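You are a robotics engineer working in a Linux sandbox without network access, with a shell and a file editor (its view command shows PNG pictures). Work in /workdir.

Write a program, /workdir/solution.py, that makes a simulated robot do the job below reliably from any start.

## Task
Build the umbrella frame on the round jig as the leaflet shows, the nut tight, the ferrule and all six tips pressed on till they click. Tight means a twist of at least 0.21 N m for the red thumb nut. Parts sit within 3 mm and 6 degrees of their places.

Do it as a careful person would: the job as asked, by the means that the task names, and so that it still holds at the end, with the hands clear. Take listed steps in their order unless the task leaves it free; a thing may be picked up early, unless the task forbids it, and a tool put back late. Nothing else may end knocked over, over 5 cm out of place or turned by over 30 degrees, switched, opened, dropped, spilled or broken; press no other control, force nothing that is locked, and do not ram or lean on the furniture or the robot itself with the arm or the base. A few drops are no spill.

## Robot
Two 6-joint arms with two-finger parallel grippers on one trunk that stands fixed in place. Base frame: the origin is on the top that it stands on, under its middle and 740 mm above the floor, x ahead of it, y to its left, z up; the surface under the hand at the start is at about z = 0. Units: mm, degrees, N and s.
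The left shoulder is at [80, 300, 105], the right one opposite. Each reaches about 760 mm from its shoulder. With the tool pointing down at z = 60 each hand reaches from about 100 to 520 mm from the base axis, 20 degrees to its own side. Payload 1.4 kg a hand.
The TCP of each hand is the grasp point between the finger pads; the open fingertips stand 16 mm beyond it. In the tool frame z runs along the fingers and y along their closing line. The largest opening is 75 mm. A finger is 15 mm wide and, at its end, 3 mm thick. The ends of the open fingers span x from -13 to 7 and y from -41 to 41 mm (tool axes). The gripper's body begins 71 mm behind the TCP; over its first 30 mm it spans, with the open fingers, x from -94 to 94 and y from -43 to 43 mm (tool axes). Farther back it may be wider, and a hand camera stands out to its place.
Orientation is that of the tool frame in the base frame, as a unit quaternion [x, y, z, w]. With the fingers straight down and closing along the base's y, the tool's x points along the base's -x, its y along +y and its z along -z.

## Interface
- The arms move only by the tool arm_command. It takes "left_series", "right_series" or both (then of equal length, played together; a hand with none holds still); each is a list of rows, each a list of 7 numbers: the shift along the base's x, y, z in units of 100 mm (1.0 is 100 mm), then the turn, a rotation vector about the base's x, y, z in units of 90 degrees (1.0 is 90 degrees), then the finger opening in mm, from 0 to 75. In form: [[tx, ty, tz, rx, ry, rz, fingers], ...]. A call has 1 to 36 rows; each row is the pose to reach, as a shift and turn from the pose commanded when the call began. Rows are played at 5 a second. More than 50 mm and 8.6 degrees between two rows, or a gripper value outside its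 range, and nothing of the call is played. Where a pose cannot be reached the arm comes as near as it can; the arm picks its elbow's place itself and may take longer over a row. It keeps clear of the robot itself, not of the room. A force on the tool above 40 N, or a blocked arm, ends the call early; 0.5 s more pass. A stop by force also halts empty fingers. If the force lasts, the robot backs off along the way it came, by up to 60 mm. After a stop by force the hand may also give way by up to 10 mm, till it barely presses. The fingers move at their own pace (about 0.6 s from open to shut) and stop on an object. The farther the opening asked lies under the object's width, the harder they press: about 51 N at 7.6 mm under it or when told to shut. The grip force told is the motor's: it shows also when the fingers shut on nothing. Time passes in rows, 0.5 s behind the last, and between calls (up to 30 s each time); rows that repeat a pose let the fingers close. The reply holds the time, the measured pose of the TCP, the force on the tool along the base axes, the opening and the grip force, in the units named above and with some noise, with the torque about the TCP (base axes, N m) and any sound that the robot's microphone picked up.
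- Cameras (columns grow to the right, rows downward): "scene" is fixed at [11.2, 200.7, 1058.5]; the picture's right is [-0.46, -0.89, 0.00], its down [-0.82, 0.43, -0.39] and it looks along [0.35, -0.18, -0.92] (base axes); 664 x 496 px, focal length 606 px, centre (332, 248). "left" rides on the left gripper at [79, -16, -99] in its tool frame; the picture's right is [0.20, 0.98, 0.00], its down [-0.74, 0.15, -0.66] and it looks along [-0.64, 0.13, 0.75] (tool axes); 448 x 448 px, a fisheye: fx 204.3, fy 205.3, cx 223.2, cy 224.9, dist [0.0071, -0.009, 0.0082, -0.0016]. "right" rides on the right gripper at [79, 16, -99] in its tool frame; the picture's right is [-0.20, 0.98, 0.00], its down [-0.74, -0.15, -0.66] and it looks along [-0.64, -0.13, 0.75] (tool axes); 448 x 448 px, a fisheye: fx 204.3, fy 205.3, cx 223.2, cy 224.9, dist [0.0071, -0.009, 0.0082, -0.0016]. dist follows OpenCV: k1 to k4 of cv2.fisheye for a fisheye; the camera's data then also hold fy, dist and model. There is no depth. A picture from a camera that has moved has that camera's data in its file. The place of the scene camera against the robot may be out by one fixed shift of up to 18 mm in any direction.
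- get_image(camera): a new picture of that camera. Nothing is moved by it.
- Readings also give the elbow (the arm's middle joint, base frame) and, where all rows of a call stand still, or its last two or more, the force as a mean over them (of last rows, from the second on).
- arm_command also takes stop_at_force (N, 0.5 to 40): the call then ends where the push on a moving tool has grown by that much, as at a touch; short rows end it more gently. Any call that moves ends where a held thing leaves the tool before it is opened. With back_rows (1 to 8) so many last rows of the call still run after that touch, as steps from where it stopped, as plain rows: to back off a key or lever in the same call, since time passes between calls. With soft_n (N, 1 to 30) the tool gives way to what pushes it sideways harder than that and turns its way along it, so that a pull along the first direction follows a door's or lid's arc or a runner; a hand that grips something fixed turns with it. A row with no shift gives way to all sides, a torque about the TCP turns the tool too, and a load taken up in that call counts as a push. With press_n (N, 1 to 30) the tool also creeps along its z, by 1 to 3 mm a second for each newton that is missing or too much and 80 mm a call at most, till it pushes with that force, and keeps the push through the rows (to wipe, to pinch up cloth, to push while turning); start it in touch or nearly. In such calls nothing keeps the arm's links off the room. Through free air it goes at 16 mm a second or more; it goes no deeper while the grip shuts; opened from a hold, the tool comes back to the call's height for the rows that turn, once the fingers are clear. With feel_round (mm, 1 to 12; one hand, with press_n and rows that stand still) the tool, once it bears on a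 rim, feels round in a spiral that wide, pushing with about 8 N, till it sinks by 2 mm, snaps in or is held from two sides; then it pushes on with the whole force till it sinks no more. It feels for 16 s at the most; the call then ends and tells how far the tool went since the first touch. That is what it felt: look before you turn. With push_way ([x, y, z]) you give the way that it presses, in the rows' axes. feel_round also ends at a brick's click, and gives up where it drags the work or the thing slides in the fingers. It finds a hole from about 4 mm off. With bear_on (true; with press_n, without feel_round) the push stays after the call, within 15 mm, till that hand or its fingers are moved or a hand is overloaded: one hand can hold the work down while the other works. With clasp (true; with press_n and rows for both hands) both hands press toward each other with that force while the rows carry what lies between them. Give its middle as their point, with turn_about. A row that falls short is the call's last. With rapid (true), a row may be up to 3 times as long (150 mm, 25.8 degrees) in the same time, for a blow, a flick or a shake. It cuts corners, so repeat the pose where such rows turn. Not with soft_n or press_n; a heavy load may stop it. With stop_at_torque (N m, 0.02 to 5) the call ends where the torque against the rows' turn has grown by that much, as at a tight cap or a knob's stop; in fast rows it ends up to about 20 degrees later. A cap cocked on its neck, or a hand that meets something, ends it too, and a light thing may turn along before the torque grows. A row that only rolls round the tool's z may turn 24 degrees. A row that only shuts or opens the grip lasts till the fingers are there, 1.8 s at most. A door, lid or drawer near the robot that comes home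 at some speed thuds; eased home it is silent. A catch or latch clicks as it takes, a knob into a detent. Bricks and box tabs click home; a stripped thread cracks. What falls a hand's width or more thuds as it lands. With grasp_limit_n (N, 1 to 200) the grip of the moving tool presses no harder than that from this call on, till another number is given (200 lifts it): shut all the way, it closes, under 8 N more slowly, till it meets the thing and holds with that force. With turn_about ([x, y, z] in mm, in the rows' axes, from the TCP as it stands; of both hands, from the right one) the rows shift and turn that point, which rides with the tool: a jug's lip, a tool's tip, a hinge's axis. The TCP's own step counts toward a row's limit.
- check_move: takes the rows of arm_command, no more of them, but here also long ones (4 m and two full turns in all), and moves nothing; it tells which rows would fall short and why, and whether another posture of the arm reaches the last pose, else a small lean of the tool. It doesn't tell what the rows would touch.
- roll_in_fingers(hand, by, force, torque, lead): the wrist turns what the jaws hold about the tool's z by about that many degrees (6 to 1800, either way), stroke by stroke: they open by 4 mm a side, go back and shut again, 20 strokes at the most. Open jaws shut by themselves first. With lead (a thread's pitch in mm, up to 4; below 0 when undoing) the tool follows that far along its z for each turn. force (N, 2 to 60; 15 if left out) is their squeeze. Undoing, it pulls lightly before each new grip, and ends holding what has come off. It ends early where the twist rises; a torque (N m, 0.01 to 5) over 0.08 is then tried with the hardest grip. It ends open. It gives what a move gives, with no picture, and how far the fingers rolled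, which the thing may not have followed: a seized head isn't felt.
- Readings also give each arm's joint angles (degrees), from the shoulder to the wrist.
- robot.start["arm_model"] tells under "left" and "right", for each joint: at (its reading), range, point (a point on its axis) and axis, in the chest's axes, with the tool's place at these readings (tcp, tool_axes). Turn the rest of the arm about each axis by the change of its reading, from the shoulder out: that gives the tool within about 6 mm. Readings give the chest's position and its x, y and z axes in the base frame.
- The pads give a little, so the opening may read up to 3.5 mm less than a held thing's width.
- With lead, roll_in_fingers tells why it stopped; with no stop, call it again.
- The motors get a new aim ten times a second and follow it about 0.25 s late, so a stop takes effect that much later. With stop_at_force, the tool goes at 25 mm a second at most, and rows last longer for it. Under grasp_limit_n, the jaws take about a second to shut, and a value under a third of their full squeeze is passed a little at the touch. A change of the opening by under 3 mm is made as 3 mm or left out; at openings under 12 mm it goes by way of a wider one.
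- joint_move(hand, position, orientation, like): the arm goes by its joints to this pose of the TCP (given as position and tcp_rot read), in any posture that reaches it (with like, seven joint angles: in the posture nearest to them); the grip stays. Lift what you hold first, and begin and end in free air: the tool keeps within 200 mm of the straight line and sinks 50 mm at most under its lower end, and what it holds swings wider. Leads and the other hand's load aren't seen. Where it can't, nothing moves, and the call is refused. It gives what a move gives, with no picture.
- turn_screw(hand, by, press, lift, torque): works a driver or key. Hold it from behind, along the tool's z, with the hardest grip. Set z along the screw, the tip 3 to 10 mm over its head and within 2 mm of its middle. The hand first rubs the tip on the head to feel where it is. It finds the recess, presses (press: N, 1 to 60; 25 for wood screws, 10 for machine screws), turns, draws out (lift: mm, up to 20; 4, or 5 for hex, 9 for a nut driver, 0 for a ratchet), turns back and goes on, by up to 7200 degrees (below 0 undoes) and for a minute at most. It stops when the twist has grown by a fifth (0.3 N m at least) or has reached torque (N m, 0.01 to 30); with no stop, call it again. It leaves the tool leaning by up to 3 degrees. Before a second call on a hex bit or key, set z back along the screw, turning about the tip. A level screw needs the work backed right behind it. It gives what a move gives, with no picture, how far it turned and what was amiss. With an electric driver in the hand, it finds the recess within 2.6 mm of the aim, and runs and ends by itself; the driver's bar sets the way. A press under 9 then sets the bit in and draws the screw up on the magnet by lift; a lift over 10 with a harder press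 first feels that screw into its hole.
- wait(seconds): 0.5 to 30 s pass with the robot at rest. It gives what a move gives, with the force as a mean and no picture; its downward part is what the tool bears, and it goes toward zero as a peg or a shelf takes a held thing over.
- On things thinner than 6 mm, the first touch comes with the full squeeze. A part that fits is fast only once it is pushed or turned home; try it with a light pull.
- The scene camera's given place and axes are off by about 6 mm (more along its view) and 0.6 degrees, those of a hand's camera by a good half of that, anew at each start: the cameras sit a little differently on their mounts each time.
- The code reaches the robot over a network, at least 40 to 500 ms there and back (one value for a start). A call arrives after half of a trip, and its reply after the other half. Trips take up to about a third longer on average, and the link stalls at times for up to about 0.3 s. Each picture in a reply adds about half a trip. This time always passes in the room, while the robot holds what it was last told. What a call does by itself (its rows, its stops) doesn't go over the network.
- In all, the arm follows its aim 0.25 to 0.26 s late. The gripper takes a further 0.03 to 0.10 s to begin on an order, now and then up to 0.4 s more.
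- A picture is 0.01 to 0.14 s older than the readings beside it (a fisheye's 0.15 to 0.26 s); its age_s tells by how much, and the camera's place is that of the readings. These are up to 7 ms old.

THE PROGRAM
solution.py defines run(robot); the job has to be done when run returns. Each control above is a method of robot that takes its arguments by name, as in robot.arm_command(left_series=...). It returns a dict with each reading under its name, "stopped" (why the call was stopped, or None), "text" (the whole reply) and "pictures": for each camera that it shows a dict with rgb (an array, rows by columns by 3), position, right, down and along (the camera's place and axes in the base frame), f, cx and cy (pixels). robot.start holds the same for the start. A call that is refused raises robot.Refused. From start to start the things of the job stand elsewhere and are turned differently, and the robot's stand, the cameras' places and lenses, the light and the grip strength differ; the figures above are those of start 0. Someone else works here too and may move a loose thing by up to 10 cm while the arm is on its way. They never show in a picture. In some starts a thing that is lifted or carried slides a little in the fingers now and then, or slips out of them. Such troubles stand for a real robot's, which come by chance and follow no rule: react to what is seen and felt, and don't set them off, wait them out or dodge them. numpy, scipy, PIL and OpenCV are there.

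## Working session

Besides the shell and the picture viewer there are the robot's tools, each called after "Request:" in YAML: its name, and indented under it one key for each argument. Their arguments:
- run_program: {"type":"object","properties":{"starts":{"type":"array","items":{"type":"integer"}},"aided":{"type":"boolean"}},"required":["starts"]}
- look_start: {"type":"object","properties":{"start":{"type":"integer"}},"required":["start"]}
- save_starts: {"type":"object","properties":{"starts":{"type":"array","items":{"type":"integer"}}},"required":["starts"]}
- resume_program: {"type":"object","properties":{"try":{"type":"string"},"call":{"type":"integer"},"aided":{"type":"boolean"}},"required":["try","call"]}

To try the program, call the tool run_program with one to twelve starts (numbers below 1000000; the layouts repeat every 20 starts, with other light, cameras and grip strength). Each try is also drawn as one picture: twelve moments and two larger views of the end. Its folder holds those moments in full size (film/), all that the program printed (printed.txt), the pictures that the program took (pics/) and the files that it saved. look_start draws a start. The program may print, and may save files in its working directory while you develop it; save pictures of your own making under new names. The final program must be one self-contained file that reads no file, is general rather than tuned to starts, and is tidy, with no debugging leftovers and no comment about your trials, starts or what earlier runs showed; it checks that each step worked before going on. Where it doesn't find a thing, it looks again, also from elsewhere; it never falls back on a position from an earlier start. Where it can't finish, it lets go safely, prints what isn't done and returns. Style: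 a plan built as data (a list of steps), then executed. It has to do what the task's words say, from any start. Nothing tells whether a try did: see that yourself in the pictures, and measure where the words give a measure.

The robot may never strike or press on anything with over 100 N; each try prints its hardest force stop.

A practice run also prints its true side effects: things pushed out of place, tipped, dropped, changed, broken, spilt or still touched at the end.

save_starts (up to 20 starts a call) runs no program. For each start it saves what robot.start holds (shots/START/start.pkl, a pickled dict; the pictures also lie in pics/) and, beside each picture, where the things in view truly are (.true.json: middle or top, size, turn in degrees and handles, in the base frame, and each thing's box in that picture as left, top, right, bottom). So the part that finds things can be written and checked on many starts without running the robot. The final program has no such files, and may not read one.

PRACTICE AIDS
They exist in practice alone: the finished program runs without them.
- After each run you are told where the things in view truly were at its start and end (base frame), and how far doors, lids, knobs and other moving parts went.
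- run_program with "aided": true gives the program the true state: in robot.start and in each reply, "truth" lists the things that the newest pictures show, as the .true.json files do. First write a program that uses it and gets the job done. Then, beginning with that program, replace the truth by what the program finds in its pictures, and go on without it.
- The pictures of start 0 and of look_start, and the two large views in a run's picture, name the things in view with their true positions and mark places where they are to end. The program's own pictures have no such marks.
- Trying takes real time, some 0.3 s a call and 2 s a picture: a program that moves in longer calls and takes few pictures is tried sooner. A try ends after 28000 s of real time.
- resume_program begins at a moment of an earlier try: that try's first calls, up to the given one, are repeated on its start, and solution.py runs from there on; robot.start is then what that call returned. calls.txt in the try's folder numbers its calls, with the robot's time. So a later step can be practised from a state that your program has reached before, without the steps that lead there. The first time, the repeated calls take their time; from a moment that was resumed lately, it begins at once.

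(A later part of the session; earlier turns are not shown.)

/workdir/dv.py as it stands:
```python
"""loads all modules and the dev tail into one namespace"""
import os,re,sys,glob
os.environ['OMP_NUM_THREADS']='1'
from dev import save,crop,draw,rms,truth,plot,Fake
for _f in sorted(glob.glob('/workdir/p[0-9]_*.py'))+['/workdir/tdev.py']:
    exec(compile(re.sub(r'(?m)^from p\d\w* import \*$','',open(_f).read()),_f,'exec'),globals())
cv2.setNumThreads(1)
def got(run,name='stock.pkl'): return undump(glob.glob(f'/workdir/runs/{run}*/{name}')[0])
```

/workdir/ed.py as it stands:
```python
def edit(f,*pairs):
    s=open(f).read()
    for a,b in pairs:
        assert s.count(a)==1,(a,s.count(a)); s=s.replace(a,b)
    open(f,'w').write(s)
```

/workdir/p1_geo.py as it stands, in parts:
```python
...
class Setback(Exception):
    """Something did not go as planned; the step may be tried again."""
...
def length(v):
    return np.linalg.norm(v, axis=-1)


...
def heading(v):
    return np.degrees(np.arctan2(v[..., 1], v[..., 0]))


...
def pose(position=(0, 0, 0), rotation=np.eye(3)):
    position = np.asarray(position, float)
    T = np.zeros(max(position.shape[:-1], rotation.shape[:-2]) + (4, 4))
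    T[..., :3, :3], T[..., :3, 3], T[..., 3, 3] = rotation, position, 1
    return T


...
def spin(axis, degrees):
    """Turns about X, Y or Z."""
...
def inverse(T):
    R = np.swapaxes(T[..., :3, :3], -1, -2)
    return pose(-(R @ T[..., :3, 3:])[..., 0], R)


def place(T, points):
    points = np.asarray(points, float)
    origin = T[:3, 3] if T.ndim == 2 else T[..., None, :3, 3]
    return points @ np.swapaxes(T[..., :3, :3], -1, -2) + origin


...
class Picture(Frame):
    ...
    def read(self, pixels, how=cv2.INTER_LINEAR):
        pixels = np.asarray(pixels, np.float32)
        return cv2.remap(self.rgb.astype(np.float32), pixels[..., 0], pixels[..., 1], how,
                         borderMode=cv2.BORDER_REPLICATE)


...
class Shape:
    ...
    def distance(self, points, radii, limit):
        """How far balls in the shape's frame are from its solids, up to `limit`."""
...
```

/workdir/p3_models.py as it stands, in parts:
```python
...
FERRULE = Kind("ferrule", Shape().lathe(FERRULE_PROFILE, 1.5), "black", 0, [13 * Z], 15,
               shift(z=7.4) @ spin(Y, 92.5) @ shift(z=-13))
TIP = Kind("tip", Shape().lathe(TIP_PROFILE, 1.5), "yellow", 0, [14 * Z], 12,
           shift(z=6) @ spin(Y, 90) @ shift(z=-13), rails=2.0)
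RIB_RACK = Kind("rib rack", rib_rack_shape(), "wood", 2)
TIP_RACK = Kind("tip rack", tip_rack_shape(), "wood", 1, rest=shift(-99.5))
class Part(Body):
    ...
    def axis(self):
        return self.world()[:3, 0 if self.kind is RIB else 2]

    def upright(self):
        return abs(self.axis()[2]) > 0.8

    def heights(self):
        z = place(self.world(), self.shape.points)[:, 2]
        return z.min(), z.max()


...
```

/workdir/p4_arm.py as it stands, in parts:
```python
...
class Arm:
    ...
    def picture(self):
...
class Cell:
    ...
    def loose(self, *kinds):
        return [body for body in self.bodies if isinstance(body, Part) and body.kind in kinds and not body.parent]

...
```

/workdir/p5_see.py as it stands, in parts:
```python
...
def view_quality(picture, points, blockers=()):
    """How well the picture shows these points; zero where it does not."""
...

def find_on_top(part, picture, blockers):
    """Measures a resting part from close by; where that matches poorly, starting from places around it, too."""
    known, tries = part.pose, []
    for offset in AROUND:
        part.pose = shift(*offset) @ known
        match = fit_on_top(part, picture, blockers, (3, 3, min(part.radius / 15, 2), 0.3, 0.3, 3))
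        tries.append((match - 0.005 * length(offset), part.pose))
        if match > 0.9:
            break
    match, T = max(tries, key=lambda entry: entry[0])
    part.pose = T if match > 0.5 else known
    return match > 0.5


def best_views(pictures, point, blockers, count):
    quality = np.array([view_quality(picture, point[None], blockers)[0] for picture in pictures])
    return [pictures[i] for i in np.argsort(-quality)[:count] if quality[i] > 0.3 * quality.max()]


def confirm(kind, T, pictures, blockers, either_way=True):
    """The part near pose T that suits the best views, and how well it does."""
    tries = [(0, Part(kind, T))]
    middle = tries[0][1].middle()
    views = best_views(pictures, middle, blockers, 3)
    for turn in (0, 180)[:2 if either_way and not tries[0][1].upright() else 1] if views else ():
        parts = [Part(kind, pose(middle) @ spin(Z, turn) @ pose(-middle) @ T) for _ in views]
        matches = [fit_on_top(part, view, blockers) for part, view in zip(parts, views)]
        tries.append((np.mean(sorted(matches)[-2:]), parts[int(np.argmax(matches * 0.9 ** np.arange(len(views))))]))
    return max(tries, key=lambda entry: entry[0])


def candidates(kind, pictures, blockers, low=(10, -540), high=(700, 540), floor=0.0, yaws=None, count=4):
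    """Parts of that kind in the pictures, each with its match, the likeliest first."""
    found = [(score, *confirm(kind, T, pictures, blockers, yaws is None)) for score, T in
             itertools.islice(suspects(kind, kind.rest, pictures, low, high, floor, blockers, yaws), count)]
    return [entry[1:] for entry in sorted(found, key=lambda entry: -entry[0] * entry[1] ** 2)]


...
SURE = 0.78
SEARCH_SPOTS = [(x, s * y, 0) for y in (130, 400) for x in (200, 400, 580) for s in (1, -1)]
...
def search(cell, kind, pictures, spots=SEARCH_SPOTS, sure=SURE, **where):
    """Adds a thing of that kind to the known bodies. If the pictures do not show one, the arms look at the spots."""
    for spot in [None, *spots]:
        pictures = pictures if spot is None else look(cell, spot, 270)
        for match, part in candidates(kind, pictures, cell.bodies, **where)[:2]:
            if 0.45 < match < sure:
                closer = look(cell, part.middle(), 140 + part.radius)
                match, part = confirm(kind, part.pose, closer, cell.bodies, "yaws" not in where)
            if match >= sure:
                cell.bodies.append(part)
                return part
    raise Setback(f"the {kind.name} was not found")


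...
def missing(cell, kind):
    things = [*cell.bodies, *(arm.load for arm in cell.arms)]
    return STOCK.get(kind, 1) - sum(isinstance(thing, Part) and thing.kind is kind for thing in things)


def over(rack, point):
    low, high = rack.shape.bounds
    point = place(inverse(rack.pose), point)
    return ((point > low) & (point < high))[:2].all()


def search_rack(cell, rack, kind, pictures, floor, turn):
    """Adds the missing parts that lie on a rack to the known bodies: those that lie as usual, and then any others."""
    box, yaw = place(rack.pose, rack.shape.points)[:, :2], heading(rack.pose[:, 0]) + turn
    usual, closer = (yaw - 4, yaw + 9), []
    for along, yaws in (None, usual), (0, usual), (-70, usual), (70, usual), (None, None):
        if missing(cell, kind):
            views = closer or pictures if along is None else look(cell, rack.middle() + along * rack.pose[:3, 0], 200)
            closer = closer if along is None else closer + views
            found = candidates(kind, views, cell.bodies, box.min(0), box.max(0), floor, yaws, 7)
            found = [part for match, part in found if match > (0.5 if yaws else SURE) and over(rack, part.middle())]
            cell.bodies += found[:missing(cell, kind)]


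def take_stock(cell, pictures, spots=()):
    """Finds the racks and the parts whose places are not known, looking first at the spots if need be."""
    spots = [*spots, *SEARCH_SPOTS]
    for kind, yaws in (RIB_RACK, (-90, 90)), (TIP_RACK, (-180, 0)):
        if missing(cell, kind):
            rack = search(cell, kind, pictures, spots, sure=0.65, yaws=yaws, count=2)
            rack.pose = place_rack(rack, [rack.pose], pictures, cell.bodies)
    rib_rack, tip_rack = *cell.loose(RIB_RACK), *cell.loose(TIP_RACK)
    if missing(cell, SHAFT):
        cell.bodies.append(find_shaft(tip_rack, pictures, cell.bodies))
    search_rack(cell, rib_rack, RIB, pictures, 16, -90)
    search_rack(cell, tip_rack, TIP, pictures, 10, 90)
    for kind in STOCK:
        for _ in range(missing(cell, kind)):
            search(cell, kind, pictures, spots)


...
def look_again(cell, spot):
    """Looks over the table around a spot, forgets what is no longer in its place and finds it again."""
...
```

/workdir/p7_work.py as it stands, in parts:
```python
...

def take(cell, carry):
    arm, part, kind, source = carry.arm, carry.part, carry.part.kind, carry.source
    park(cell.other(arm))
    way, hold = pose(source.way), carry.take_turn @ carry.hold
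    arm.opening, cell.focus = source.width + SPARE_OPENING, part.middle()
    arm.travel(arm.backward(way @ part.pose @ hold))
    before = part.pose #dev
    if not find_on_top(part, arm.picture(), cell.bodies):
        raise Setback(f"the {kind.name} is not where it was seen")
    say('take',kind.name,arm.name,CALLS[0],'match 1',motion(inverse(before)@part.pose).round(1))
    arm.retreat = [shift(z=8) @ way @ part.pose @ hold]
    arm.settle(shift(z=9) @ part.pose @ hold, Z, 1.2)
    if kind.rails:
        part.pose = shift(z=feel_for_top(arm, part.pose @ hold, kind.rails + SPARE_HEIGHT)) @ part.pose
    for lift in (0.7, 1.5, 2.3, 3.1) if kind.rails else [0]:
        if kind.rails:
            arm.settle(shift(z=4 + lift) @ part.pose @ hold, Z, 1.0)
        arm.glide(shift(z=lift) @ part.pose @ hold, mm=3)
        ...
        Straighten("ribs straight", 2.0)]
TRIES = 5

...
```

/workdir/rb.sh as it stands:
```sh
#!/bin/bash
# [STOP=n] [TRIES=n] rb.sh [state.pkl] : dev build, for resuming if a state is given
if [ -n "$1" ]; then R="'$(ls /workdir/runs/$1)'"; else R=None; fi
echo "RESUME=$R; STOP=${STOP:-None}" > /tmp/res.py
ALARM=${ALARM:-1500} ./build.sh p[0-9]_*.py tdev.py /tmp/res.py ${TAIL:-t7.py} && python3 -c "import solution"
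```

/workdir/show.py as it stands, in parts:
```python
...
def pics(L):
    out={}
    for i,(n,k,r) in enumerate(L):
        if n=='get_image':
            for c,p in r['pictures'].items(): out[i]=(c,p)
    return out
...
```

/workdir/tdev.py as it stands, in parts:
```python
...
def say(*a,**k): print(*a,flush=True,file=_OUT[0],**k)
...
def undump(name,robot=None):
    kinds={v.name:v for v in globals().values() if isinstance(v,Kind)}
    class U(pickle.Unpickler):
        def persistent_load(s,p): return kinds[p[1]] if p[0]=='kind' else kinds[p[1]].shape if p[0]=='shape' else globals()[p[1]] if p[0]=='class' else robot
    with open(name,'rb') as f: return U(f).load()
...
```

View /workdir/v/a.png

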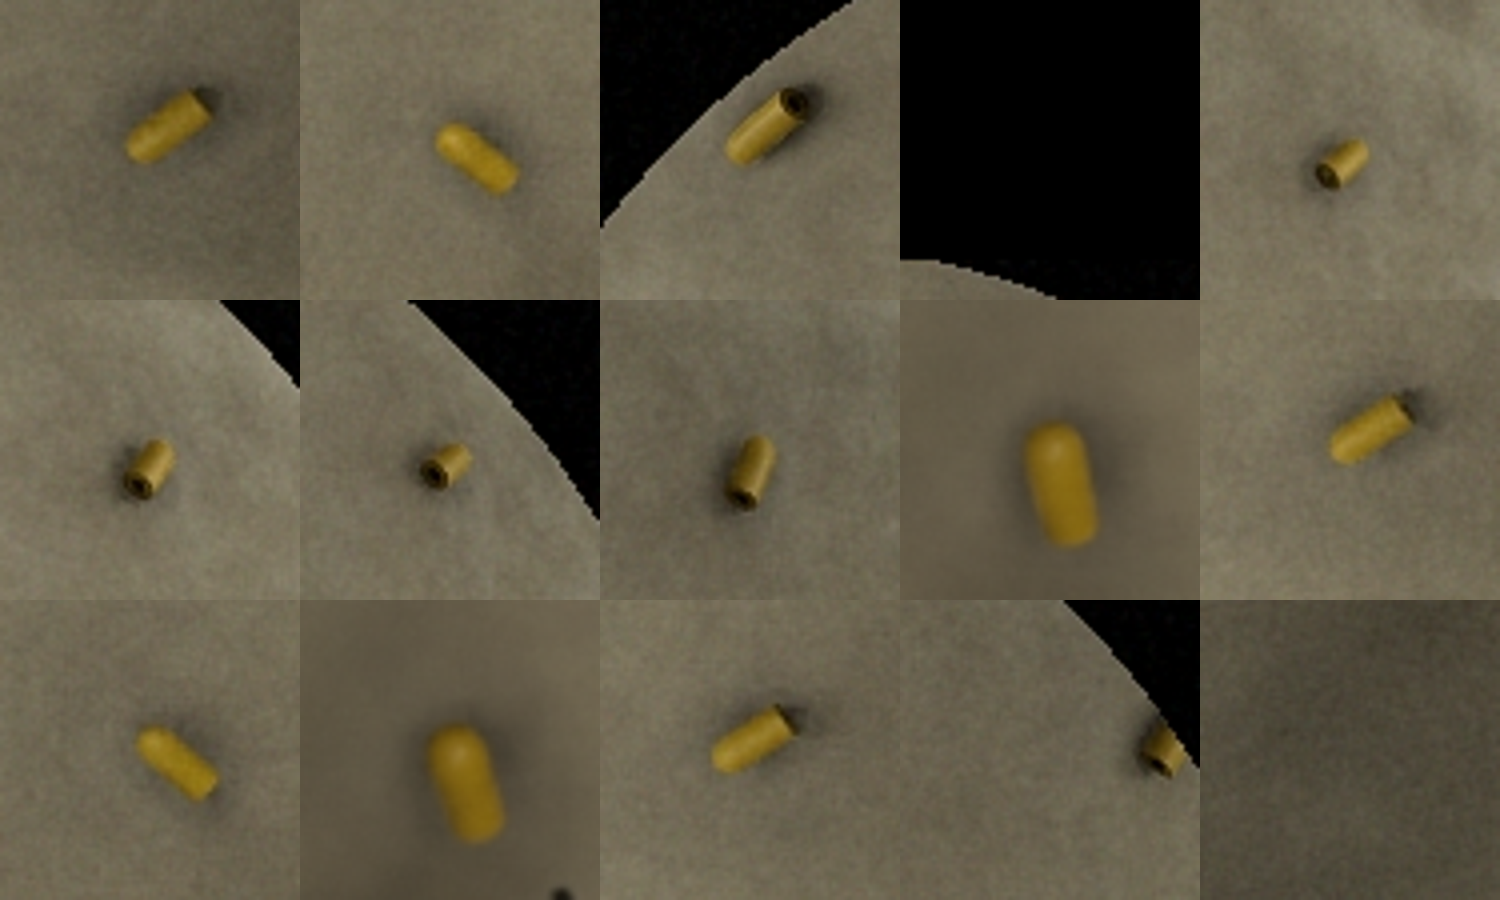

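```bash
cd /workdir && grep -n "find_on_top\|STOCK\b" p*.py | cut -c1-150; python3 - <<'E'
from ed import edit
edit('p5_see.py',
('''def find_on_top(part, picture, blockers):
    """Measures a resting part from close by; where that matches poorly, starting from places around it, too."""
''','''def find_on_top(part, picture, blockers):
    """Measures a resting part from close by; where that matches poorly, starting from places around it, too.
    Returns how well it matches, or zero if it is not there."""
'''),
('''    part.pose = T if match > 0.5 else known
    return match > 0.5
''','''    part.pose = T if match > 0.5 else known
    return match if match > 0.5 else 0


def turned(part, degrees):
    """A like part, turned on the spot."""
    return Part(part.kind, pose(part.middle()) @ spin(Z, degrees) @ pose(-part.middle()) @ part.pose)
'''),
('''    tries = [(0, Part(kind, T))]
    middle = tries[0][1].middle()
    views = best_views(pictures, middle, blockers, 3)
    for turn in (0, 180)[:2 if either_way and not tries[0][1].upright() else 1] if views else ():
        parts = [Part(kind, pose(middle) @ spin(Z, turn) @ pose(-middle) @ T) for _ in views]
''','''    guess = Part(kind, T)
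    tries, views = [(0, guess)], best_views(pictures, guess.middle(), blockers, 3)
    for turn in (0, 180)[:2 if either_way and not guess.upright() else 1] if views else ():
        parts = [turned(guess, turn) for _ in views]
'''),
('def candidates(kind, pictures, blockers, low=(10, -540), high=(700, 540), floor=0.0, yaws=None, count=4):',
 '''TABLE = np.array([(10, -540), (700, 540)])


def candidates(kind, pictures, blockers, low=TABLE[0], high=TABLE[1], floor=0.0, yaws=None, count=4):'''),
('''            if 0.45 < match < sure:
''','''            far_off = all(view_quality(picture, part.middle()[None])[0] < 0.12 for picture in pictures)
            if match > 0.45 and (match < sure or far_off):
'''),
('''            found = candidates(kind, views, cell.bodies, box.min(0), box.max(0), floor, yaws, 7)
            found = [part for match, part in found if match > (0.5 if yaws else SURE) and over(rack, part.middle())]
            cell.bodies += found[:missing(cell, kind)]
''','''            for match, part in candidates(kind, views, cell.bodies, box.min(0), box.max(0), floor, yaws, 7):
                new = all(length(part.middle() - known.middle()) > 11 for known in cell.loose(kind))
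                if new and missing(cell, kind) and match > (0.5 if yaws else SURE) and over(rack, part.middle()):
                    cell.bodies.append(part)
'''),
('''    spots = [*spots, *SEARCH_SPOTS]
    for kind, yaws''','''    area = np.array([*TABLE, *(spot[:2] + margin for spot in spots for margin in (-60, 60))])
    spots = [*spots, *SEARCH_SPOTS]
    for kind, yaws'''),
('''            search(cell, kind, pictures, spots)
''','''            search(cell, kind, pictures, spots, low=area.min(0), high=area.max(0))
'''))
edit('p7_work.py',
('''def take(cell, carry):
''','''def make_sure_of(cell, part, picture):
    """Measures a part before it is gripped; from afar, the ends of one that lies on the table are easily mistaken."""
    match = find_on_top(part, picture, cell.bodies)
    if not match:
        raise Setback(f"the {part.kind.name} is not where it was seen")
    if match < 0.85 and not part.upright() and part.heights()[0] < 5:
        reverse = turned(part, 180)
        if find_on_top(reverse, picture, [body for body in cell.bodies if body is not part]) > match + 0.1:
            part.pose = reverse.pose
            raise Setback(f"the {part.kind.name} lies the other way round")


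def take(cell, carry):
'''),
('''    if not find_on_top(part, arm.picture(), cell.bodies):
        raise Setback(f"the {kind.name} is not where it was seen")
''','''    make_sure_of(cell, part, arm.picture())
'''),
('TRIES = 5','TRIES = 7'))
E
cat t7.py; cat > q59.py <<'E'
from dv import *
for run in sorted(glob.glob('runs/061_*')):
    P={p.call:p for p in undump(run+'/pics.pkl')}; out=[]
    c=undump(run+'/lookround.pkl')['cell']; bodies=[c.jig]+c.loose(RIB_RACK,TIP_RACK)
    for name,call in re.findall(r'take (tip|ferrule) \w+ (\d+)',open(run+'/say.txt').read()):
        p=P[int(call)]; kind=TIP if name=='tip' else FERRULE; xy=p.parent.pose[:2,3]
        if over(c.loose(TIP_RACK)[0],np.r_[xy,10]) or length(c.loose(TIP_RACK)[0].shape.distance(place(inverse(c.loose(TIP_RACK)[0].pose),np.r_[xy,5][None]),np.zeros(1),30))<15: continue
        f=candidates(kind,[p],bodies,xy-35,xy+35,count=1)
        if not f: out.append((name,call,None)); continue
        g=f[0][1]; a=find_on_top(g,p,bodies); b=find_on_top(turned(g,180),p,bodies)
        out.append('%s%s %.2f/%.2f'%(name[0],call,a,b))
    print(run[-3:],out,flush=True)
E
timeout 500 python3 q59.py
```

```text
p5_see.py:116:def find_on_top(part, picture, blockers):
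p5_see.py:407:STOCK = {SHAFT: 1, RIB: 6, TIP: 6, WASHER: 1, NUT: 1, CROWN: 1, SPACER: 1, COVER: 1, RUNNER: 1, FERRULE: 1}
p5_see.py:412:    return STOCK.get(kind, 1) - sum(isinstance(thing, Part) and thing.kind is kind for thing in things)
p5_see.py:446:    for kind in STOCK:
p5_see.py:454:    for part in cell.loose(rack.kind, *STOCK):
p5_see.py:469:    for part in cell.loose(*STOCK):
p7_work.py:48:    if not find_on_top(part, arm.picture(), cell.bodies):
def trouble(cell,step,e):
    import traceback
    say('SETBACK',step.name,CALLS[0],e)
    if not isinstance(e,Setback): say(traceback.format_exc())
    dump('fail%d.pkl'%CALLS[0],dict(cell=cell,calls=CALLS[0]))
def finished(cell,step):
    pics,cell.pictures=cell.pictures,[]
    dump(step.name.replace(' ','')+'.pkl',dict(cell=cell,calls=CALLS[0])); say('DONE',step.name,CALLS[0],cell.readings['clock'])
_run=run
def run(robot):
    begin(robot); t=time.time(); c=time.process_time()
    del PLAN[STOP or 99:]
    try: _run(robot)
    finally: dump('pics.pkl',PICS); dump('log.pkl',LOG); print('real %d cpu %d'%(time.time()-t,time.process_time()-c))
143 ['f155 0.91/0.61', 'f554 0.88/0.00', 't602 0.61/0.57', 't635 0.85/0.77']
144 ['f169 0.97/0.00', 'f536 0.89/0.66', 't661 0.98/0.85']
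145 ['f168 0.95/0.54', 'f542 0.90/0.53', 't636 0.97/0.90', 't684 0.96/0.87', 't807 0.91/0.79']
146 ['f529 0.93/0.57', 'f541 0.88/0.00', 't680 0.94/0.82', 't797 0.66/0.64']
147 ['f514 0.87/0.00', 't558 0.85/0.83', 't637 0.98/0.77', 't739 0.87/0.81']
148 ['f177 0.92/0.75', 'f576 0.90/0.50', 't715 0.88/0.79', 't884 1.00/0.98']
149 ['f492 0.98/0.62', 't586 0.89/0.81', 't648 0.89/0.85', 't741 1.00/0.78', 't797 0.94/0.78', 't913 0.86/0.79', 't1047 0.84/0.86', 't1062 0.73/0.67']
150 ['f534 0.98/0.59', 'f548 0.89/0.56', 't675 1.00/0.91', 't820 0.74/0.64']
151 ['f491 0.62/0.00', 't690 1.00/0.79', 't847 0.90/0.78', 't877 1.00/0.77', 't892 0.88/0.93']
152 ['f536 0.86/0.58', 't657 0.73/0.63', 't736 0.63/0.56', 't787 0.84/0.78']
159 []
161 ['f172 0.82/0.60', 'f549 0.92/0.51', 't684 0.69/0.57', 't801 0.67/0.57']
```

```bash
cd /workdir && python3 - <<'E'
from ed import edit
edit('p7_work.py',
('''def make_sure_of(cell, part, picture):
    """Measures a part before it is gripped; from afar, the ends of one that lies on the table are easily mistaken."""
    match = find_on_top(part, picture, cell.bodies)
''','''def make_sure_of(cell, arm, part):
    """Measures a part before it is gripped. After a setback it also checks which way round
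    one lies on the table, as its ends are easily mistaken from afar."""
    picture = arm.picture()
    match = find_on_top(part, picture, cell.bodies)
'''),
('    if match < 0.85 and not part.upright() and part.heights()[0] < 5:','    if arm.shunned and match < 0.85 and not part.upright() and part.heights()[0] < 5:'),
('make_sure_of(cell, part, arm.picture())','make_sure_of(cell, arm, part)'))
E
cat > q60.py <<'E'
from dv import *
import time
# 159: the search after the ferrule was moved, on the recorded pictures
run='061_start159'; P={p.call:p for p in got(run,'pics.pkl')}; cell=got(run,'fail515.pkl')['cell']
seq=[517,519,522,525,528,531]
def look(cell,target,distance,**how):
    c=seq.pop(0); print('look',np.round(target),distance,c); return [P[c]]
look_again(cell,cell.focus); print([(b.middle().round(),round(heading(b.axis()))) for b in cell.loose(FERRULE)])
# 149: after the tip slipped out
run='061_start149'; P={p.call:p for p in got(run,'pics.pkl')}; cell=got(run,'fail626.pkl')['cell']
for a in cell.arms:
    if a.load: a.load=None; cell.focus=a.hand.pose[:3,3]*[1,1,0]
seq=[629,631,715,717,719,721,723,784,788,790]
look_again(cell,cell.focus); print([(b.middle().round(),round(heading(b.axis()))) for b in cell.loose(TIP)])
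cell=got(run,'fail782.pkl')['cell']; t=got(run,'fail1034.pkl')['cell'].loose(TIP)[0]; cell.bodies=[b for b in cell.bodies if b not in cell.loose(TIP)]+[t]
for c,xy in ((797,(276,132)),(913,(279,136))):
    g=Part(TIP,pose(np.r_[xy,t.middle()[2]]-t.middle())@t.pose); cell.bodies[-1]=g
    class A: shunned=[1]; picture=staticmethod(lambda: P[c])
    try: make_sure_of(cell,A,g); print('kept')
    except Setback as e: print(e,heading(g.axis()))
# the first stock-taking is unchanged
for run in sorted(glob.glob('runs/061_*'))[::3]:
    d=undump(run+'/lookround.pkl'); c=d['cell']; PP=[p for p in undump(run+'/pics.pkl') if p.call<=d['calls']]
    ref=[(b.kind,b.middle()) for b in c.bodies if isinstance(b,Part)]; c.bodies=[b for b in c.bodies if not isinstance(b,Part)]
    def look(cell,target,distance,**how): print('  extra look',np.round(target)); return PP[-2:]
    take_stock(c,PP); print(run,len(c.bodies),max(min(length(m-b.middle()) for k,m in ref if k is b.kind) for b in c.bodies if isinstance(b,Part)))
E
timeout 550 python3 q60.py
```

```text
Traceback (most recent call last):
  File "/workdir/p4_arm.py", line 335, in call
    reply = getattr(self.robot, control)(**arguments)
            ~~~~~~~^^^^^^^^^^^^^^^^^^^^^
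AttributeError: 'NoneType' object has no attribute 'arm_command'

During handling of the above exception, another exception occurred:

Traceback (most recent call last):
  File "/workdir/q60.py", line 8, in <module>
    look_again(cell,cell.focus); print([(b.middle().round(),round(heading(b.axis()))) for b in cell.loose(FERRULE)])
    ~~~~~~~~~~^^^^^^^^^^^^^^^^^
  File "/workdir/p5_see.py", line 475, in look_again
    pictures = [picture for turn in (-40, 40) for picture in look(cell, spot, 260, turn=turn)]
                                                             ~~~~^^^^^^^^^^^^^^^^^^^^^^^^^^^^
  File "/workdir/p5_see.py", line 395, in look
    picture = look_at(cell, arm, target, distance, **how)
  File "/workdir/p5_see.py", line 333, in look_at
    arm.travel(q)
    ~~~~~~~~~~^^^
  File "/workdir/p4_arm.py", line 267, in travel
    self.move(self.rows_through(self.cell.route(self, q)))
    ~~~~~~~~~^^^^^^^^^^^^^^^^^^^^^^^^^^^^^^^^^^^^^^^^^^^^^
  File "/workdir/p4_arm.py", line 227, in move
    trouble = self.play(np.r_[rows, rows[-1:]])
  File "/workdir/p4_arm.py", line 175, in play
    reply = self.cell.call("arm_command", **{f"{self.name}_series": rows.tolist()}, **options)
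  File "/workdir/tdev.py", line 25, in _counted
    r=_call(self,control,**a)
  File "/workdir/p4_arm.py", line 336, in call
    except self.robot.Refused as refusal:
           ^^^^^^^^^^^^^^^^^^
AttributeError: 'NoneType' object has no attribute 'Refused'
```

```bash
cd /workdir && sed -i 's/^look_again(cell,cell.focus); print(\[(b.middle().round(),round(heading(b.axis()))) for b in cell.loose(FERRULE)/import dv; dv.look=look\n&/; s/^    take_stock(c,PP)/    dv.look=look; take_stock(c,PP)/' q60.py && timeout 550 python3 q60.py
```

```text
look [  57. -130.    7.] 260 517
look [  57. -130.    7.] 260 519
look [-18. -79.   7.] 157.51852292432747 522
look [ -13. -130.    7.] 270 525
[(array([-21., -82.,   7.]), 132)]
look [260. 119.   0.] 260 629
look [260. 119.   0.] 260 631
look [453. 234.  14.] 200 715
look [452. 304.  14.] 200 717
look [454. 164.  14.] 200 719
[(array([456., 156.,  16.]), -2), (array([456., 124.,  16.]), 2), (array([455., 190.,  16.]), -1), (array([273., 132.,   6.]), -121)]
the tip lies the other way round -121.78036498234779
kept
runs/061_start143 24 0.0
runs/061_start146 24 0.0
  extra look [ 265. -405.    7.]
runs/061_start149 24 1.682870173392647
runs/061_start152 24 0.0
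```

```bash
cd /workdir && python3 - <<'E'
from ed import edit
edit('p5_see.py',('confirm(kind, part.pose, closer, cell.bodies, "yaws" not in where)','confirm(kind, part.pose, closer or pictures, cell.bodies, "yaws" not in where)'))
E
python3 final.py && cp solution.py old/final4.py && ALARM=5400 ./rb.sh; grep -h "SPARE POSTURE" runs/061_*/say.txt | cut -c1-150
```

```text
used once: []
lines 2479 longest 128 over 130: 0
```

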